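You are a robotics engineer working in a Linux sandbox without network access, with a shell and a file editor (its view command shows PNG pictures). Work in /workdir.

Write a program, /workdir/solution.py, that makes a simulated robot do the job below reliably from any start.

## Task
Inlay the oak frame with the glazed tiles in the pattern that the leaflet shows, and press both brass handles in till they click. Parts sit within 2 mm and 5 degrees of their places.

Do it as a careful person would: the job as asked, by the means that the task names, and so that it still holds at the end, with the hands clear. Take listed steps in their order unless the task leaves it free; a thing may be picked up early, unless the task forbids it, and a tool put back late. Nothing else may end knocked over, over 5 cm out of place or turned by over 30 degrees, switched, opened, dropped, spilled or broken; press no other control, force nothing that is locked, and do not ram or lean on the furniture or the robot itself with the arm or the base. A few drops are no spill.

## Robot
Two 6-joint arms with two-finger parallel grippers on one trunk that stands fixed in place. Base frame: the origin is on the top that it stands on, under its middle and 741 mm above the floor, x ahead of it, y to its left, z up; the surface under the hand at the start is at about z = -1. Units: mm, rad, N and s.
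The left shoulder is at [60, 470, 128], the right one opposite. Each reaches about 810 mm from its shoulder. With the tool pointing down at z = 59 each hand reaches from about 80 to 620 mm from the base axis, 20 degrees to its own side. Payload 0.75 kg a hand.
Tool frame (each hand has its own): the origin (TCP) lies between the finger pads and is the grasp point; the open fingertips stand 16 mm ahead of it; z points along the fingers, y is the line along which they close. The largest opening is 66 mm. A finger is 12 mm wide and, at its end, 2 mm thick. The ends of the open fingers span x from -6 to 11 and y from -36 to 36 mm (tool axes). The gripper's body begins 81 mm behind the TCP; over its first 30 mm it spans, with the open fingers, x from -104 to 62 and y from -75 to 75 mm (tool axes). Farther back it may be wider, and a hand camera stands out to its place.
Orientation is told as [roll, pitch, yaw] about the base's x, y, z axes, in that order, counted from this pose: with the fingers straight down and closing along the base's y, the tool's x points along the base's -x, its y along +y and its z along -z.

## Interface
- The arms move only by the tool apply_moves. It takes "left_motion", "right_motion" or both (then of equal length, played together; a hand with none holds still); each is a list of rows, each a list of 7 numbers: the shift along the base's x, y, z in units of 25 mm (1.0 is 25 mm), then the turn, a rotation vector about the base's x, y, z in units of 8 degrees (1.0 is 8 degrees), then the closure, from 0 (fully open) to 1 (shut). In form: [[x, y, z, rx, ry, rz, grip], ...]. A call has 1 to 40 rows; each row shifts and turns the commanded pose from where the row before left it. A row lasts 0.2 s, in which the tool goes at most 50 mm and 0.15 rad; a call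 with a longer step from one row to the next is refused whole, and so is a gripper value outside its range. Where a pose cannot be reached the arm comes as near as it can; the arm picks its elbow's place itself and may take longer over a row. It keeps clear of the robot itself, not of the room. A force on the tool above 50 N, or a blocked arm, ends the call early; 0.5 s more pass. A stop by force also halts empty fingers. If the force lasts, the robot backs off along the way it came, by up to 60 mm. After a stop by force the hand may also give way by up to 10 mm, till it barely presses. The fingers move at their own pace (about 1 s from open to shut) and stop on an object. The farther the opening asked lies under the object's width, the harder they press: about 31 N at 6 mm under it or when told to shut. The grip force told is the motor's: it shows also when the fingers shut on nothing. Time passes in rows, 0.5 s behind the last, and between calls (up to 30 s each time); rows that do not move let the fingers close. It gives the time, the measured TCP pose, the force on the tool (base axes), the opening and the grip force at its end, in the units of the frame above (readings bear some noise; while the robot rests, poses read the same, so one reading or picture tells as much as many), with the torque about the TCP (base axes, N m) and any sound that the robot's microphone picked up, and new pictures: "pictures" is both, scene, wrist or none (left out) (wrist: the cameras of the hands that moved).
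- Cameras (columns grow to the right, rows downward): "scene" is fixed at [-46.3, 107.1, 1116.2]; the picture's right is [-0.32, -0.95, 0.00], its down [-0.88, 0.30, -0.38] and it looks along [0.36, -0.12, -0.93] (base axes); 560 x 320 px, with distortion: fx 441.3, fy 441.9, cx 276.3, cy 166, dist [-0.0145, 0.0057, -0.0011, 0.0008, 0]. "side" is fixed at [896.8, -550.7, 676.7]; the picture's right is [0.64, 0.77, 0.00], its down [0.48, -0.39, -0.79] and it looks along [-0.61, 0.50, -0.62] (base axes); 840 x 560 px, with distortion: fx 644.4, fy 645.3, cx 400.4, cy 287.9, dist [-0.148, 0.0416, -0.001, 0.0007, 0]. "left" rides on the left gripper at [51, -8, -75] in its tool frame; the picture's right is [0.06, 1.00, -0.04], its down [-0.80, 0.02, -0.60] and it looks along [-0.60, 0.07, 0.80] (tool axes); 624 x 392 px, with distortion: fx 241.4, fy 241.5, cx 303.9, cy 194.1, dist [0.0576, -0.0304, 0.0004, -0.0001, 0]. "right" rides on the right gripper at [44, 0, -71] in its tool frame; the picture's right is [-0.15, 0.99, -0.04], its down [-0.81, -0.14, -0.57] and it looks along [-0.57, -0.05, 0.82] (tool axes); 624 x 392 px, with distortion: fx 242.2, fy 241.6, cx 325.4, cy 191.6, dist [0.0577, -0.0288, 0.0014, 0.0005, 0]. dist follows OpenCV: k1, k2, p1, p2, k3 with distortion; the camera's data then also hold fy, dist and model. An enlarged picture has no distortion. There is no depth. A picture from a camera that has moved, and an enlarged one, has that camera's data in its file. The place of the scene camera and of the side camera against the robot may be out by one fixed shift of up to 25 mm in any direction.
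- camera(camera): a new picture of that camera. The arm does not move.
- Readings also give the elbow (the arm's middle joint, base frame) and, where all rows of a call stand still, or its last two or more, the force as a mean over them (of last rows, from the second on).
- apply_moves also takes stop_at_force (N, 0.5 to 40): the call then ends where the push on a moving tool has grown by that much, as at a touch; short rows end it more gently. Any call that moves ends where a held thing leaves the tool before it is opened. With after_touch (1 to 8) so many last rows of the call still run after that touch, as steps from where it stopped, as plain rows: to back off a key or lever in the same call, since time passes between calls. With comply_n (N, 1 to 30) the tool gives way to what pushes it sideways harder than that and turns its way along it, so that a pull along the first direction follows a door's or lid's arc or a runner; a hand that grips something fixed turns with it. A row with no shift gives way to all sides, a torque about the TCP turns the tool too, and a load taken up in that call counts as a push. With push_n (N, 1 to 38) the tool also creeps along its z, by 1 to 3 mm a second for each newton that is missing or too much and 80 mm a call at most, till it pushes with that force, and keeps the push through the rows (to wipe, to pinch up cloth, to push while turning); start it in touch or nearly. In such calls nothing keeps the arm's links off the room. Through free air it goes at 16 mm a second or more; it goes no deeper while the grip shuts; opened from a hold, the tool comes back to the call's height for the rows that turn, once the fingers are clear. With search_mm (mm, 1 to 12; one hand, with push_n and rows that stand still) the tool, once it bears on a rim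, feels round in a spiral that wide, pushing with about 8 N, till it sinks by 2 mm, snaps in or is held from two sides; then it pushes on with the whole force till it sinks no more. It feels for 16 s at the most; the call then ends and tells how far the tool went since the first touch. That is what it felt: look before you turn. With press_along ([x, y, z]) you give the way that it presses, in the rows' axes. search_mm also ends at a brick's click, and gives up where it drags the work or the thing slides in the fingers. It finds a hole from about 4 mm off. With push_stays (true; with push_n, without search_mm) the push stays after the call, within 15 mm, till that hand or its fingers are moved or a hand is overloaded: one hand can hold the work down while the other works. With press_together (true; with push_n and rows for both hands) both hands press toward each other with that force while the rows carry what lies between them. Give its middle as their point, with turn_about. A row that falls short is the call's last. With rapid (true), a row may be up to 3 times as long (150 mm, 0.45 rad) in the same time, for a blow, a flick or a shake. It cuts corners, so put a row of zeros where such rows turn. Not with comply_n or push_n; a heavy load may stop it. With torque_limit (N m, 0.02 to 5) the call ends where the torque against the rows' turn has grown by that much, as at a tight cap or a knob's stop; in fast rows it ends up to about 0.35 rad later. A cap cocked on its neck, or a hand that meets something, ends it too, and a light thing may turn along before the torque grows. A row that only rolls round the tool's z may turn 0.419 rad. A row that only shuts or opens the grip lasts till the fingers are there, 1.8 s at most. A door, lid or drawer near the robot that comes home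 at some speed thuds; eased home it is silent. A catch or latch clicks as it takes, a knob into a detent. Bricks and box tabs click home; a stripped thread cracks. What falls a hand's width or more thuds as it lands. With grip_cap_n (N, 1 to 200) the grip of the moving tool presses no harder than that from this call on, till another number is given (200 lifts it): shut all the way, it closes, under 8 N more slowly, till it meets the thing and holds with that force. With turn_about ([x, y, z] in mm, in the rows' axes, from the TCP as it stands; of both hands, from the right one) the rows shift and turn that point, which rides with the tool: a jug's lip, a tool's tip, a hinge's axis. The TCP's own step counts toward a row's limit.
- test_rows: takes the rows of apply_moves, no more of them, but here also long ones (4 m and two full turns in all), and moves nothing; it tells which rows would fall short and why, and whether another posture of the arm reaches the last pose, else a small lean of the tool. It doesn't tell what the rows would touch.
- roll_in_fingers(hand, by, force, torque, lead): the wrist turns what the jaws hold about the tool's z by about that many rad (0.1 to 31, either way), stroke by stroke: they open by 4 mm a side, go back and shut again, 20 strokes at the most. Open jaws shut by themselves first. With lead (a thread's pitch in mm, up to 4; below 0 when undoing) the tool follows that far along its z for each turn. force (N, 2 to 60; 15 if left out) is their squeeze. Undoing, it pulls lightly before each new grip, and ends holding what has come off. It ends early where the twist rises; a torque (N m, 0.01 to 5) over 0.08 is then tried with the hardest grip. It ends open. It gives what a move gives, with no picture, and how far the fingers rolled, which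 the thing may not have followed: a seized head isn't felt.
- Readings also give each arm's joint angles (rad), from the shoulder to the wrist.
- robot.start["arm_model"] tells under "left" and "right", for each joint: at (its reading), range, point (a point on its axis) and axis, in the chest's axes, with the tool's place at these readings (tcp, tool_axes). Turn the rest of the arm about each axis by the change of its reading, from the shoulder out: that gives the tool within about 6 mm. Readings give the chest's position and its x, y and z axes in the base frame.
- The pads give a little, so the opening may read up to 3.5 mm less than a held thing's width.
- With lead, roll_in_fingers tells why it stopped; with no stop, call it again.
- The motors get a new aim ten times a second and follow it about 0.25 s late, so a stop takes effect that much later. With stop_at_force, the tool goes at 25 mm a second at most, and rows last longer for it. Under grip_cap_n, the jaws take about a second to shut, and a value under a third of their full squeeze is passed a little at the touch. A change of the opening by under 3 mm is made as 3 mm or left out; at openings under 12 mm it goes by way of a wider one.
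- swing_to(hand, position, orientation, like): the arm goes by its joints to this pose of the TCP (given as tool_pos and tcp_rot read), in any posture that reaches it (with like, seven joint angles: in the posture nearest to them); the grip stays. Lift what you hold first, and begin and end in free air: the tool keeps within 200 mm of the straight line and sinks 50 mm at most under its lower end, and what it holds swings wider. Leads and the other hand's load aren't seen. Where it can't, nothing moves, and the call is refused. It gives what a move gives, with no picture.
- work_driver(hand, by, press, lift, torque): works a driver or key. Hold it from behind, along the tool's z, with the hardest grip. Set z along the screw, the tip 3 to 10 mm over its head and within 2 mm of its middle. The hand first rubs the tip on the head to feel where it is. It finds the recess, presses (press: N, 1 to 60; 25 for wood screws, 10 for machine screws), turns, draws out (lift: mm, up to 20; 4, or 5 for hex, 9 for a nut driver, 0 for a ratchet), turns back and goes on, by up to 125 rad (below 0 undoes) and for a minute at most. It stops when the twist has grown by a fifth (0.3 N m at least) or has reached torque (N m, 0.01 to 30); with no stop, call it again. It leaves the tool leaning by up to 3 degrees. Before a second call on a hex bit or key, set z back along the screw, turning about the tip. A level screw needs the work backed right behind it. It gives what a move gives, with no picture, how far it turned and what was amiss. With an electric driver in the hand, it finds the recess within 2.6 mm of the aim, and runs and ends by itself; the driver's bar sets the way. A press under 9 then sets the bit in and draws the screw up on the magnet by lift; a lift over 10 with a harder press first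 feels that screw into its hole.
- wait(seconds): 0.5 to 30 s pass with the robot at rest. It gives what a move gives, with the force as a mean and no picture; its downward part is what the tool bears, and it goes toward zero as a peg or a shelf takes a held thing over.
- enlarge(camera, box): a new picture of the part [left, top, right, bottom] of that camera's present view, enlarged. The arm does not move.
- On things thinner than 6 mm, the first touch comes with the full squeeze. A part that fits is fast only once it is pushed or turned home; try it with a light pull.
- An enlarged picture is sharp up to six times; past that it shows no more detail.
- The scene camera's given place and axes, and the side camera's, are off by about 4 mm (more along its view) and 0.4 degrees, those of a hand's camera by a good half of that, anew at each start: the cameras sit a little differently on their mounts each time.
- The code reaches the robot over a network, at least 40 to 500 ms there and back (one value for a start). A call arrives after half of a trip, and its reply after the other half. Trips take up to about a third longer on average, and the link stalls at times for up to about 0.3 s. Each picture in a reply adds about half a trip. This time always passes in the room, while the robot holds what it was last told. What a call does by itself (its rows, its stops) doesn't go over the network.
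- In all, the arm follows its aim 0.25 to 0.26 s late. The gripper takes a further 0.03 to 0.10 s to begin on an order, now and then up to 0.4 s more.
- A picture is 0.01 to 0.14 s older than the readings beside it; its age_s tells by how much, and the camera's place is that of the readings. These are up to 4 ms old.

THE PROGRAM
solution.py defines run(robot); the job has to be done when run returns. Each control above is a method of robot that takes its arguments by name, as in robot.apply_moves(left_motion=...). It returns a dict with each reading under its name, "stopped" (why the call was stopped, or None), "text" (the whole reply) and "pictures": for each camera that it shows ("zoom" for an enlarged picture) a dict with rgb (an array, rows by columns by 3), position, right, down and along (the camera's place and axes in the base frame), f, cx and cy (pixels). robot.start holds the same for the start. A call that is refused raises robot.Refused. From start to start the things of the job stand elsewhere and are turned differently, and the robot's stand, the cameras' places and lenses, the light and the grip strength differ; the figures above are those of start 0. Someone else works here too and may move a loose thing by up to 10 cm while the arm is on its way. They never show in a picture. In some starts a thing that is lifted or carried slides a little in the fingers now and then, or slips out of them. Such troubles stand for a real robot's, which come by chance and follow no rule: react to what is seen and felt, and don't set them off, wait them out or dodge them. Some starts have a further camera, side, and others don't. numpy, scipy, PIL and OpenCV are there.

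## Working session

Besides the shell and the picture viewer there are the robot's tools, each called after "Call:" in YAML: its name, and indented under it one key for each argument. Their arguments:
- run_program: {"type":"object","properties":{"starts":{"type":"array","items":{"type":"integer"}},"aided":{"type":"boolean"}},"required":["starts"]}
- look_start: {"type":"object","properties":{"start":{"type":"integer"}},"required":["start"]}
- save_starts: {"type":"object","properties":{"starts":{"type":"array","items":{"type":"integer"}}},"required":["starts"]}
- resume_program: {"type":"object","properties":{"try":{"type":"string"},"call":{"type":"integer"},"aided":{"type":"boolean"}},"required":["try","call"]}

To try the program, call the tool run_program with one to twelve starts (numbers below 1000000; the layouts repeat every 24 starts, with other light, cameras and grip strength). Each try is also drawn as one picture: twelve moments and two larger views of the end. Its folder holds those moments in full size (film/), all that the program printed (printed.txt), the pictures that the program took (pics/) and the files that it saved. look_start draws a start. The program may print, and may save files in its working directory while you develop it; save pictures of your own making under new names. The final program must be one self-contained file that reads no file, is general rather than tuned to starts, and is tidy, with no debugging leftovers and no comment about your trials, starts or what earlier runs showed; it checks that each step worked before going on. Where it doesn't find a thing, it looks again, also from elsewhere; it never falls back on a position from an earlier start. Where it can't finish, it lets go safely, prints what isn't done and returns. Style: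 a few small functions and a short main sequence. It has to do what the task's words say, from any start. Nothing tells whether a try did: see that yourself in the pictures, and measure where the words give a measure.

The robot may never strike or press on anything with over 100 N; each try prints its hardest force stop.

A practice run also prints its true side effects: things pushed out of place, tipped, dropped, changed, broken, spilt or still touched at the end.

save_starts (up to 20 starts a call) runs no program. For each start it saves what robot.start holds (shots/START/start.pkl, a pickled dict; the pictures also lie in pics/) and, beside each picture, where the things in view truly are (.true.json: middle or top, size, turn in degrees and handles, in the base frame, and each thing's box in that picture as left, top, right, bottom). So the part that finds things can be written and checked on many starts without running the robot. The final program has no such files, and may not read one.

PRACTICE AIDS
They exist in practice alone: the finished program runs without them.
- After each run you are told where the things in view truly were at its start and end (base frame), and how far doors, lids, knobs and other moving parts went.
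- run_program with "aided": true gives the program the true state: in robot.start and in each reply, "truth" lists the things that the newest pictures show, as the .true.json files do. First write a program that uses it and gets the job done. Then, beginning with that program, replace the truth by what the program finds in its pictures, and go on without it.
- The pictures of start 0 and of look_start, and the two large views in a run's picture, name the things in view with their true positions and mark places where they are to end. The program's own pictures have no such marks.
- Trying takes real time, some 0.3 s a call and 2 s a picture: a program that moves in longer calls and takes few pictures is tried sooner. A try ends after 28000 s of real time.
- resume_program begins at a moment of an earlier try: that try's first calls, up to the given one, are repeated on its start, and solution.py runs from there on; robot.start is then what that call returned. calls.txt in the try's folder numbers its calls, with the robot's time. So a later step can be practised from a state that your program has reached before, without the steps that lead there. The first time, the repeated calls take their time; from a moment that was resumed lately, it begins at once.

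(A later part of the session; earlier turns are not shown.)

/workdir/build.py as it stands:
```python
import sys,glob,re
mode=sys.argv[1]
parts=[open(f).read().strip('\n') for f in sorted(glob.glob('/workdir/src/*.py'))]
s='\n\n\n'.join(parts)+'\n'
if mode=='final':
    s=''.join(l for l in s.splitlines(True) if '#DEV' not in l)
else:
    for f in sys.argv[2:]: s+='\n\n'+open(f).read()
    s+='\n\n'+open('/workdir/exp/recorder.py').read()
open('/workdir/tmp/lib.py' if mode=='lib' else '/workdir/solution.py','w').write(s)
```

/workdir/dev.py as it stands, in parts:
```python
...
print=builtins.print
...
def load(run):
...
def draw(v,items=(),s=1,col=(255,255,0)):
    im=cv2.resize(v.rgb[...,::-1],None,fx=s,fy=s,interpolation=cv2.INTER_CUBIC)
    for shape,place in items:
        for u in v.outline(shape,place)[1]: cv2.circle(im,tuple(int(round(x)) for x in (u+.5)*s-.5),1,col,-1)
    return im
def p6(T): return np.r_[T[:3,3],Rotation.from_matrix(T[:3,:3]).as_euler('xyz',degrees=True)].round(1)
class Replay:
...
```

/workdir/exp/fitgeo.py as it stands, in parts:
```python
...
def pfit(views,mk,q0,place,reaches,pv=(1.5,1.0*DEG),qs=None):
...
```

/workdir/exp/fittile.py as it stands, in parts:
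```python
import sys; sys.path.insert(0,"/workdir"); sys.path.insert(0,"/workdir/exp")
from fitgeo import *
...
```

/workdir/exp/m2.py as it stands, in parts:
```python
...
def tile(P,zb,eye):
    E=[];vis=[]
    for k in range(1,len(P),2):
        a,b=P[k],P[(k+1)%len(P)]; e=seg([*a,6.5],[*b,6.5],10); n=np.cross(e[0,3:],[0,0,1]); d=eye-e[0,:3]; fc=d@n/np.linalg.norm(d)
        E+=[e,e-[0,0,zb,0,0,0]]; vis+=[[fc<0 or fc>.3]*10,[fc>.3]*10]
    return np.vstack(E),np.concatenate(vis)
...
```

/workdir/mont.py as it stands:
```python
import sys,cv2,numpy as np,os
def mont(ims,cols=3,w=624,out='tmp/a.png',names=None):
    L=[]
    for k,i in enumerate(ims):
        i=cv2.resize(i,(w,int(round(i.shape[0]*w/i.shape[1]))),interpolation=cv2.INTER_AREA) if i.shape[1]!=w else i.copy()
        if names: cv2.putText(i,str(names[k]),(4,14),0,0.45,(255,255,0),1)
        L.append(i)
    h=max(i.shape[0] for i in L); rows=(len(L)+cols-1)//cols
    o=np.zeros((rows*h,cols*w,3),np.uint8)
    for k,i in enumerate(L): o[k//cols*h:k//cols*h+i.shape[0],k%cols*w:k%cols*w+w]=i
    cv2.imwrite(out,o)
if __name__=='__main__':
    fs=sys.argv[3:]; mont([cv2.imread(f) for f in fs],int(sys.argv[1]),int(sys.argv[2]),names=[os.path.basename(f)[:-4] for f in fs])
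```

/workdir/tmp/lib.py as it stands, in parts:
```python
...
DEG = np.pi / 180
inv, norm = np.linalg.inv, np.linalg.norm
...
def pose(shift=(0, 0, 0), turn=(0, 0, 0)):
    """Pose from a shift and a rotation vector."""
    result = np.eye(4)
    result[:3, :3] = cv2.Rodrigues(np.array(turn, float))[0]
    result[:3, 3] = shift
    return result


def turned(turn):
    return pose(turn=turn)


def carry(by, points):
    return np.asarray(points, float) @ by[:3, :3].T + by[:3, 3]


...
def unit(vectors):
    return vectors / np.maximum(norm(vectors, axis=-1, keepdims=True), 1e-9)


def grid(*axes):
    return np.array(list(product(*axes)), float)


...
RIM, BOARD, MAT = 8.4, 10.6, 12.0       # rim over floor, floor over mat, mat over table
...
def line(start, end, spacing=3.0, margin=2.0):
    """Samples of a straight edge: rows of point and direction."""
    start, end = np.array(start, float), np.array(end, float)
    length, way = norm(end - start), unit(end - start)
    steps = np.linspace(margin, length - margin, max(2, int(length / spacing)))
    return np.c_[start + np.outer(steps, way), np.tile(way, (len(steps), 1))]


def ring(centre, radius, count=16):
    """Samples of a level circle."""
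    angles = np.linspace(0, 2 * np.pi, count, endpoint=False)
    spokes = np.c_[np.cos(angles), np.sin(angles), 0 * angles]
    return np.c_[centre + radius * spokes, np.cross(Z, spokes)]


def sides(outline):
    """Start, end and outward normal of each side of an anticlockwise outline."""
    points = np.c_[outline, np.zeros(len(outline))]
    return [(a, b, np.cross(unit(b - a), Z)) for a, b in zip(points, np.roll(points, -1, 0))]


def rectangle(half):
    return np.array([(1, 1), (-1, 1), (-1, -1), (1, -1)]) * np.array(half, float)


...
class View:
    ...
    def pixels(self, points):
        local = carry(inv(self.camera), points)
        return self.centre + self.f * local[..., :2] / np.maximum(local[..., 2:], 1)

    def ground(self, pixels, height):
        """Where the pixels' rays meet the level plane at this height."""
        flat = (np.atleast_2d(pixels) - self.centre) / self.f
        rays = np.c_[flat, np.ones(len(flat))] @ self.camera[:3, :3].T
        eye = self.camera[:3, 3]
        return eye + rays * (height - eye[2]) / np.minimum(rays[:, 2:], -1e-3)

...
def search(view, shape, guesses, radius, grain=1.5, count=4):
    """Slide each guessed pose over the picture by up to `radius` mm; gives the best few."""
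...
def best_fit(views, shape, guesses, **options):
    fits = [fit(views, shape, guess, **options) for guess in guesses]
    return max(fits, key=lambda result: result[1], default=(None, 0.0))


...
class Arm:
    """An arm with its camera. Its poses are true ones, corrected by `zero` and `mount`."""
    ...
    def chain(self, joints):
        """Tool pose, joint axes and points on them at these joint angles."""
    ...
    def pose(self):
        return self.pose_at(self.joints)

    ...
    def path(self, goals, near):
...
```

View /workdir/tmp/a.png

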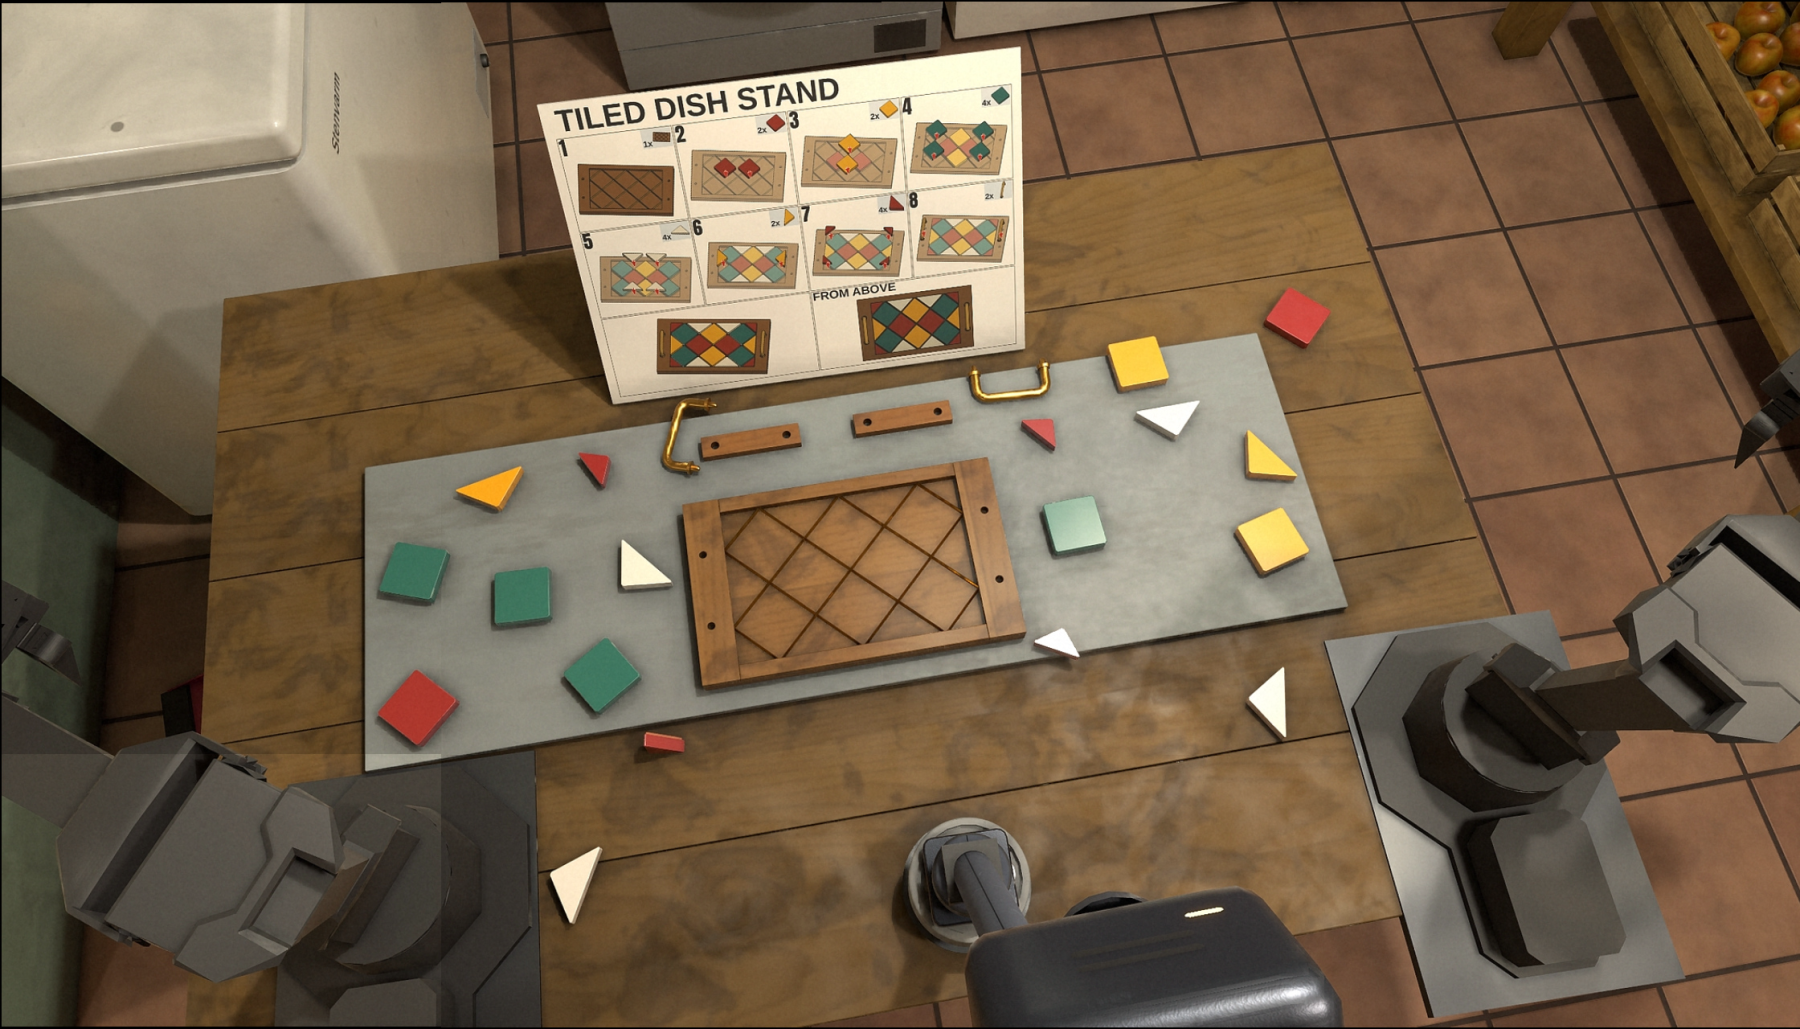

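```bash
cd /workdir && python3 -c "
from dev import *
ims=[]
for s in(24,26,27,29,30,31,32,33,34,35):
    st,rec,K,view=load('012_start%d'%s)
    for k in K:
        if k['tag']=='handles': ims.append(draw(view(k))[60:600,150:1100])
mont(ims,4,480)
r=Replay('012_start24'); a=Arm(r,'left'); print(a.range,a.pivots,a.rest,a.axes)
for e in(-.1,0,.1,.2,.3,.6):
    p=a.chain(np.array([0,.5,e,0,1,0]))[2]; print(e,norm(p[4]-p[1]))
"
```

```text
[[-3.05  3.05]
 [-1.82  1.22]
 [ 0.03  3.11]
 [-3.05  3.05]
 [-1.83  2.2 ]
 [-3.05  3.05]] [[ 60.  470.   80. ]
 [ 60.  470.  128. ]
 [103.7 470.1 430.7]
 [300.9 470.8 464.1]
 [399.5 471.1 480.8]
 [398.1 471.  376.1]] [-0.   -0.05  1.46  0.    1.75 -0.  ] [[ 0.    0.   -1.  ]
 [-0.    1.    0.  ]
 [-0.    1.    0.  ]
 [-0.99 -0.   -0.17]
 [-0.    1.   -0.  ]
 [ 0.01  0.    1.  ]]
-0.1 599.2318622370104
0 602.9471116763414
0.1 605.1554494053441
0.2 605.851354177637
0.3 605.0330861092796
0.6 593.5325914826636
```

View /workdir/tmp/a.png

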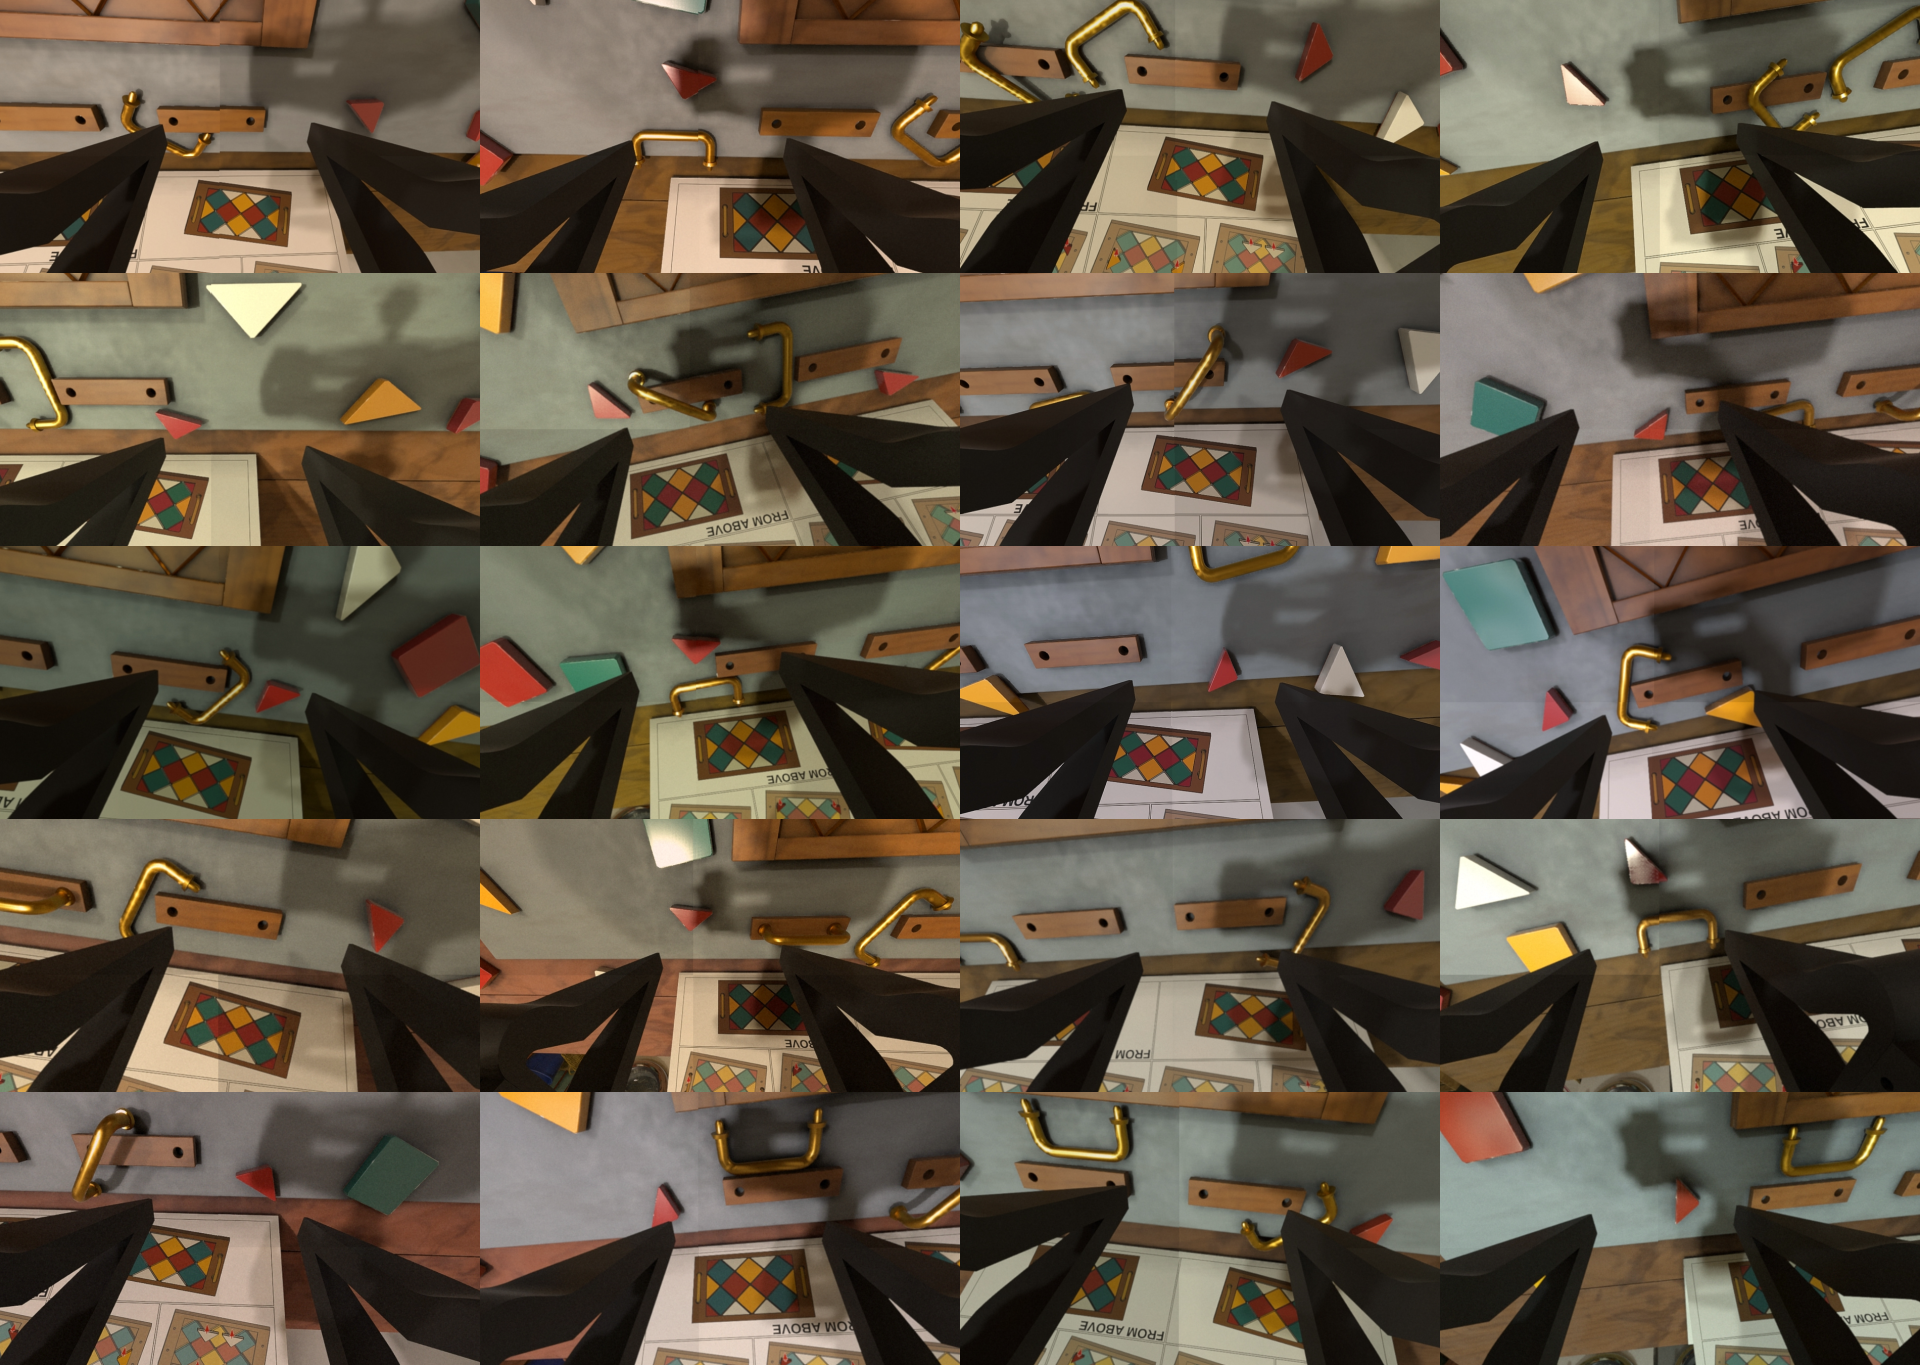

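```bash
cd /workdir
cat >> dev.py <<'E'
def topview(v,z,x=(-60,760),y=(-620,620),s=1.):
    xs=np.arange(x[1],x[0],-1/s); ys=np.arange(y[1],y[0],-1/s)
    P=np.stack([*np.meshgrid(xs,ys,indexing='ij'),np.full((len(xs),len(ys)),z)],-1)
    return cv2.remap(v.rgb[...,::-1].copy(),v.pixels(P).astype(np.float32),None,cv2.INTER_LINEAR)
E
cat > tmp/t.py <<'E'
import sys; sys.path.insert(0,"/workdir")
from dev import *
ims=[]
for s in(24,26,27,29,30,31,32,33,34,35):
    st,rec,K,view=load('012_start%d'%s); fr=K[0]['frame']; v=view(K[1]); z=fr[2,3]-BOARD
    t=topview(v,z); L=np.log(cv2.GaussianBlur(t,(0,0),1).astype(np.float32)+10); c=L[...,2]-L[...,0]
    P=carry(fr,grid((-160,160),np.arange(-80,80,4),[0])); ref=np.median(c[(760-P[:,0]).astype(int),(620-P[:,1]).astype(int)])
    m=cv2.morphologyEx((abs(c-ref)<.15).astype(np.uint8),cv2.MORPH_OPEN,np.ones((9,9))); n,lab,stt,_=cv2.connectedComponentsWithStats(m); i=1+stt[1:,4].argmax()
    (cx,cy),(w,h),a=cv2.minAreaRect(cv2.findNonZero((lab==i).astype(np.uint8)))
    if w<h: w,h,a=h,w,a-90
    zt=np.median([t_['foot_top_z'][0] for t_ in st['truth']])
    print(s,p6(fr)[[0,1,2,5]],'mat',np.round([760-cy,620-cx,w,h,90-a],1),'z',round(z,1),zt,v.camera[:3,3])
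    for x in range(0,760,100): cv2.line(t,(0,760-x),(15,760-x),(255,255,0),2)
    ims.append(t)
mont(ims[:6],3,620)
E
python3 tmp/t.py
```

```text
24 [318.7  39.3  20.4  88.4] mat [357.6  38.6 932.5 301.5  88.3] z 9.8 11.0 [ -15.41 -208.87 1099.8 ]
26 [300.   37.9  20.2  90.6] mat [351.7  38.5 897.8 324.7  90.6] z 9.6 11.0 [ -31.06  -81.52 1083.67]
27 [296.  -64.2  16.6  93.2] mat [ 235.    51.5 1137.   588.    90. ] z 6.0 7.0 [  47.2  -230.19 1104.14]
29 [319.7  13.8  21.8  93.6] mat [353.2   7.7 913.5 313.   93.5] z 11.2 12.0 [ 202.15 -106.24 1163.08]
30 [327.4   3.1  20.   90.3] mat [366.6   3.7 897.5 299.7  90.3] z 9.4 11.0 [  56.58   96.92 1128.6 ]
31 [306.8 -57.9  18.   94.6] mat [ 311.3   56.2 1173.8  493.4  107.7] z 7.4 10.0 [ 432.7   -28.79 1143.79]
32 [315.8  34.1  14.9  86.6] mat [353.7  32.1 898.6 303.5  86.5] z 4.3 4.0 [ -14.92   -1.85 1133.3 ]
33 [289.7  64.5  18.7  92. ] mat [ 213.5  120.9 1016.2  528.3   91.9] z 8.1 9.0 [-112.93   75.76 1077.68]
34 [294.3 -36.6  12.4  95. ] mat [ 213.4   74.3 1135.8  520.7   95.1] z 1.8 4.0 [  -2.52  204.22 1081.37]
35 [318.9  74.9  16.3  92.2] mat [345.5  63.9 923.2 327.1  92.2] z 5.7 8.0 [  60.9   -61.67 1133.19]
```

View /workdir/tmp/a.png

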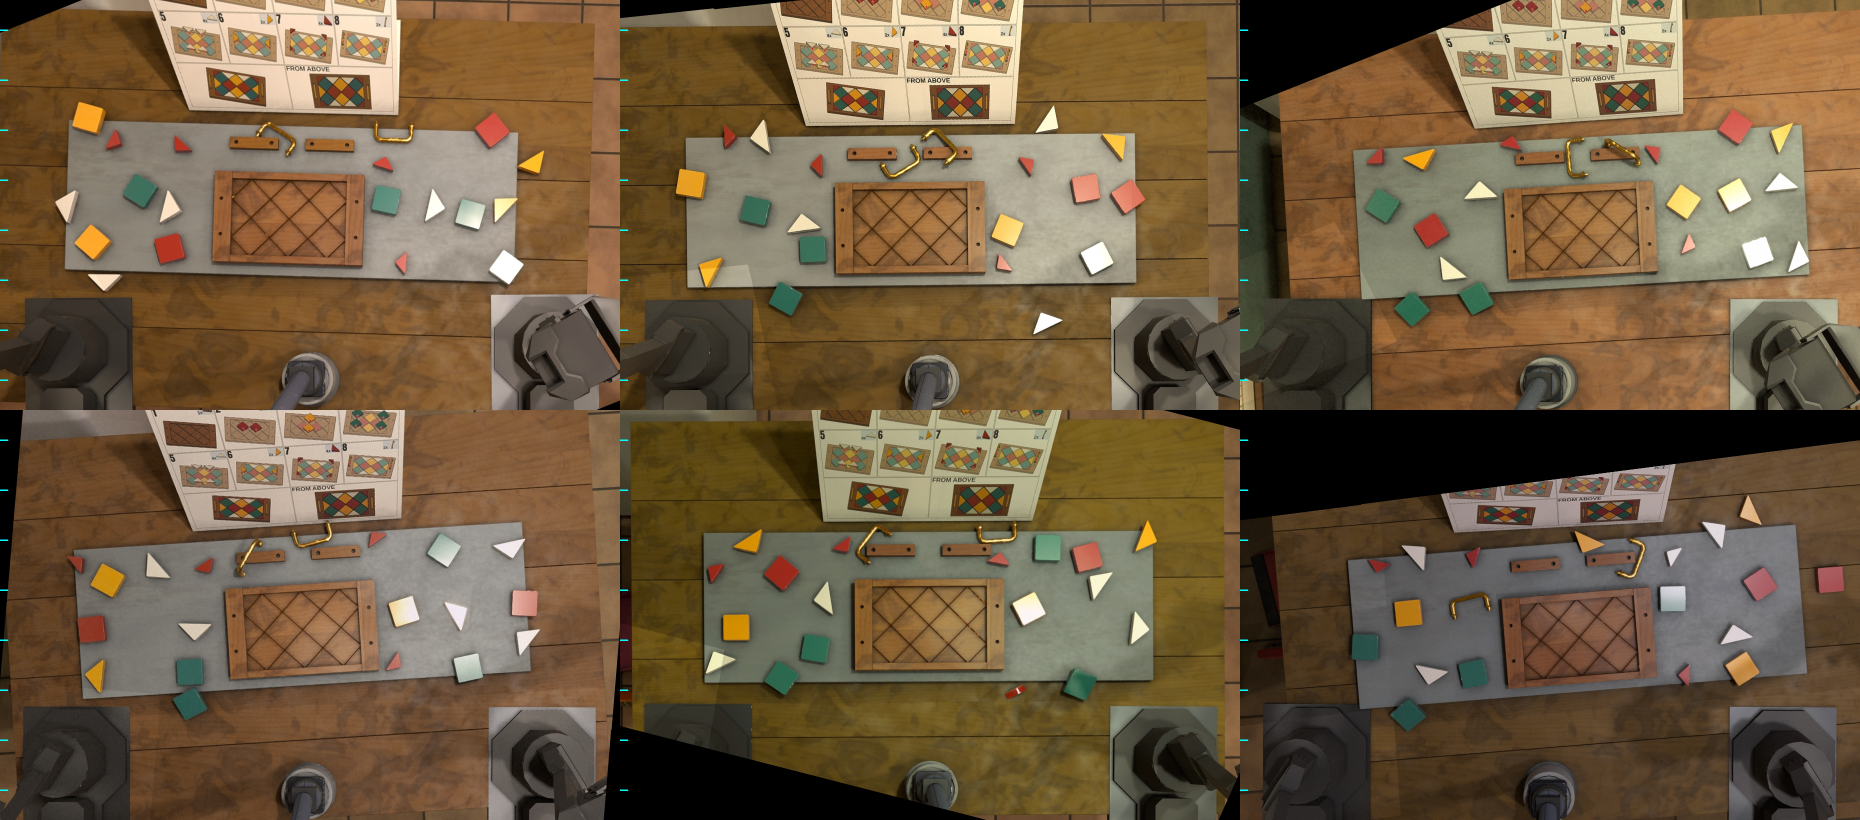

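```bash
cd /workdir && cat > tmp/t.py <<'E'
import sys; sys.path.insert(0,"/workdir"); sys.path.insert(0,"/workdir/exp")
from fitgeo import *
st,rec,K,view=load('012_start33'); fr=K[0]['frame']; v=view(K[1]); z=fr[2,3]-10; k=v.size[0]/1800
u=np.array([(613,404),(1025,349),(1020,47),(538,104)])*k
b=v.ground(u[:2],z-12); print(b,norm(b[0]-b[1]),carry(inv(fr),b))
def res(x):
    T=fr@pose((x[0],x[1],-22),x[2]*Z)@turned(-x[3]*X); return (v.pixels(carry(T,[(x[4],0,0),(-x[4],0,0),(-x[4],-x[5],0),(x[4],-x[5],0)]))-u).ravel()
r=least_squares(res,[0,-210,0,.8,210,297]); print(r.x,r.x[3]/DEG,r.fun)
def box(q,eye):
    E=[];V=[]
    for a,c,out in sides(rectangle(q[:2])):
        for off,vis in((q[2]*Z,True),(0*Z,(eye-a)@out>0)):
            t=np.linspace(.1,.9,20)[:,None]; E.append(np.c_[a+(c-a)*t+off,np.tile(unit(c-a),(20,1))]); V.append(np.full(20,vis))
    for s in(-35,35): E.append(ring((s,0,q[2]),q[3])); V.append(np.ones(16,bool))
    return np.vstack(E),np.concatenate(V)
class S:
    def edges(s,eye): e,v=box([49,11.5,8,4],eye); return e[v]
vs=[view(k) for k in K if k['tag']=='handles']; ws=[]
for w,x in zip(vs,(75,-75)):
    g=fr@pose((x,-150,-10)); T,sh=best_fit([w],S(),search(w,S(),[g],15),spread=(5,5,1,.01,.01,.1)); print(p6(inv(fr)@T),sh)
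    pfit([w],box,[49,11.5,8,4],T,[6,4,3,2,2])
# pole and bases
for u_,zz in(((968,885),z-12),((968,885),50),((535,752),z-12),((1325,642),z-12),((1432,1016),z-12)): print(v.ground(np.array(u_)*k,zz))
im=cv2.imread('start0/pics/000_side.png'); ims=[cv2.resize(im[0:330,0:400],None,fx=2,fy=2,interpolation=cv2.INTER_CUBIC),cv2.resize(im[0:330,420:820],None,fx=2,fy=2,interpolation=cv2.INTER_CUBIC)]
mont(ims,2,800)
E
python3 tmp/t.py
```

```text
[[ 507.17  279.48   -3.29]
 [ 513.92 -142.61   -3.29]] 422.13941398490994 [[ 207.34 -224.77  -22.  ]
 [-214.73 -216.83  -22.  ]]
[  -3.75 -220.8    -0.02    1.04  211.07  301.24] 59.35463533689802 [ 0.07 -0.11  0.08  0.09 -0.07 -0.02 -0.07  0.04]
[  76.1 -150.9  -12.5    0.     0.1    0. ] 0.7348484848484849
n 129 med 0.182 q [48.07 10.99  7.61  3.58]
[437.1 145.4  10.   -0.2   0.5  91.8]
[[-0. -0.  0. -0. -0. -0.]]
[ -73.2 -148.7  -12.     0.1   -0.2    0.3] 0.7960526315789473
n 152 med 0.173 q [47.91 10.72  7.32  3.67]
[438.2  -8.6  16.4  -0.3   2.3  91.6]
[[-0. -0.  0. -0. -0. -0.]]
[[-1.27 -0.67 -3.29]]
[[-6.77  3.1  50.  ]]
[[163.68 363.88  -3.29]]
[[ 167.63 -361.87   -3.29]]
[[-154.83 -361.34   -3.29]]
```

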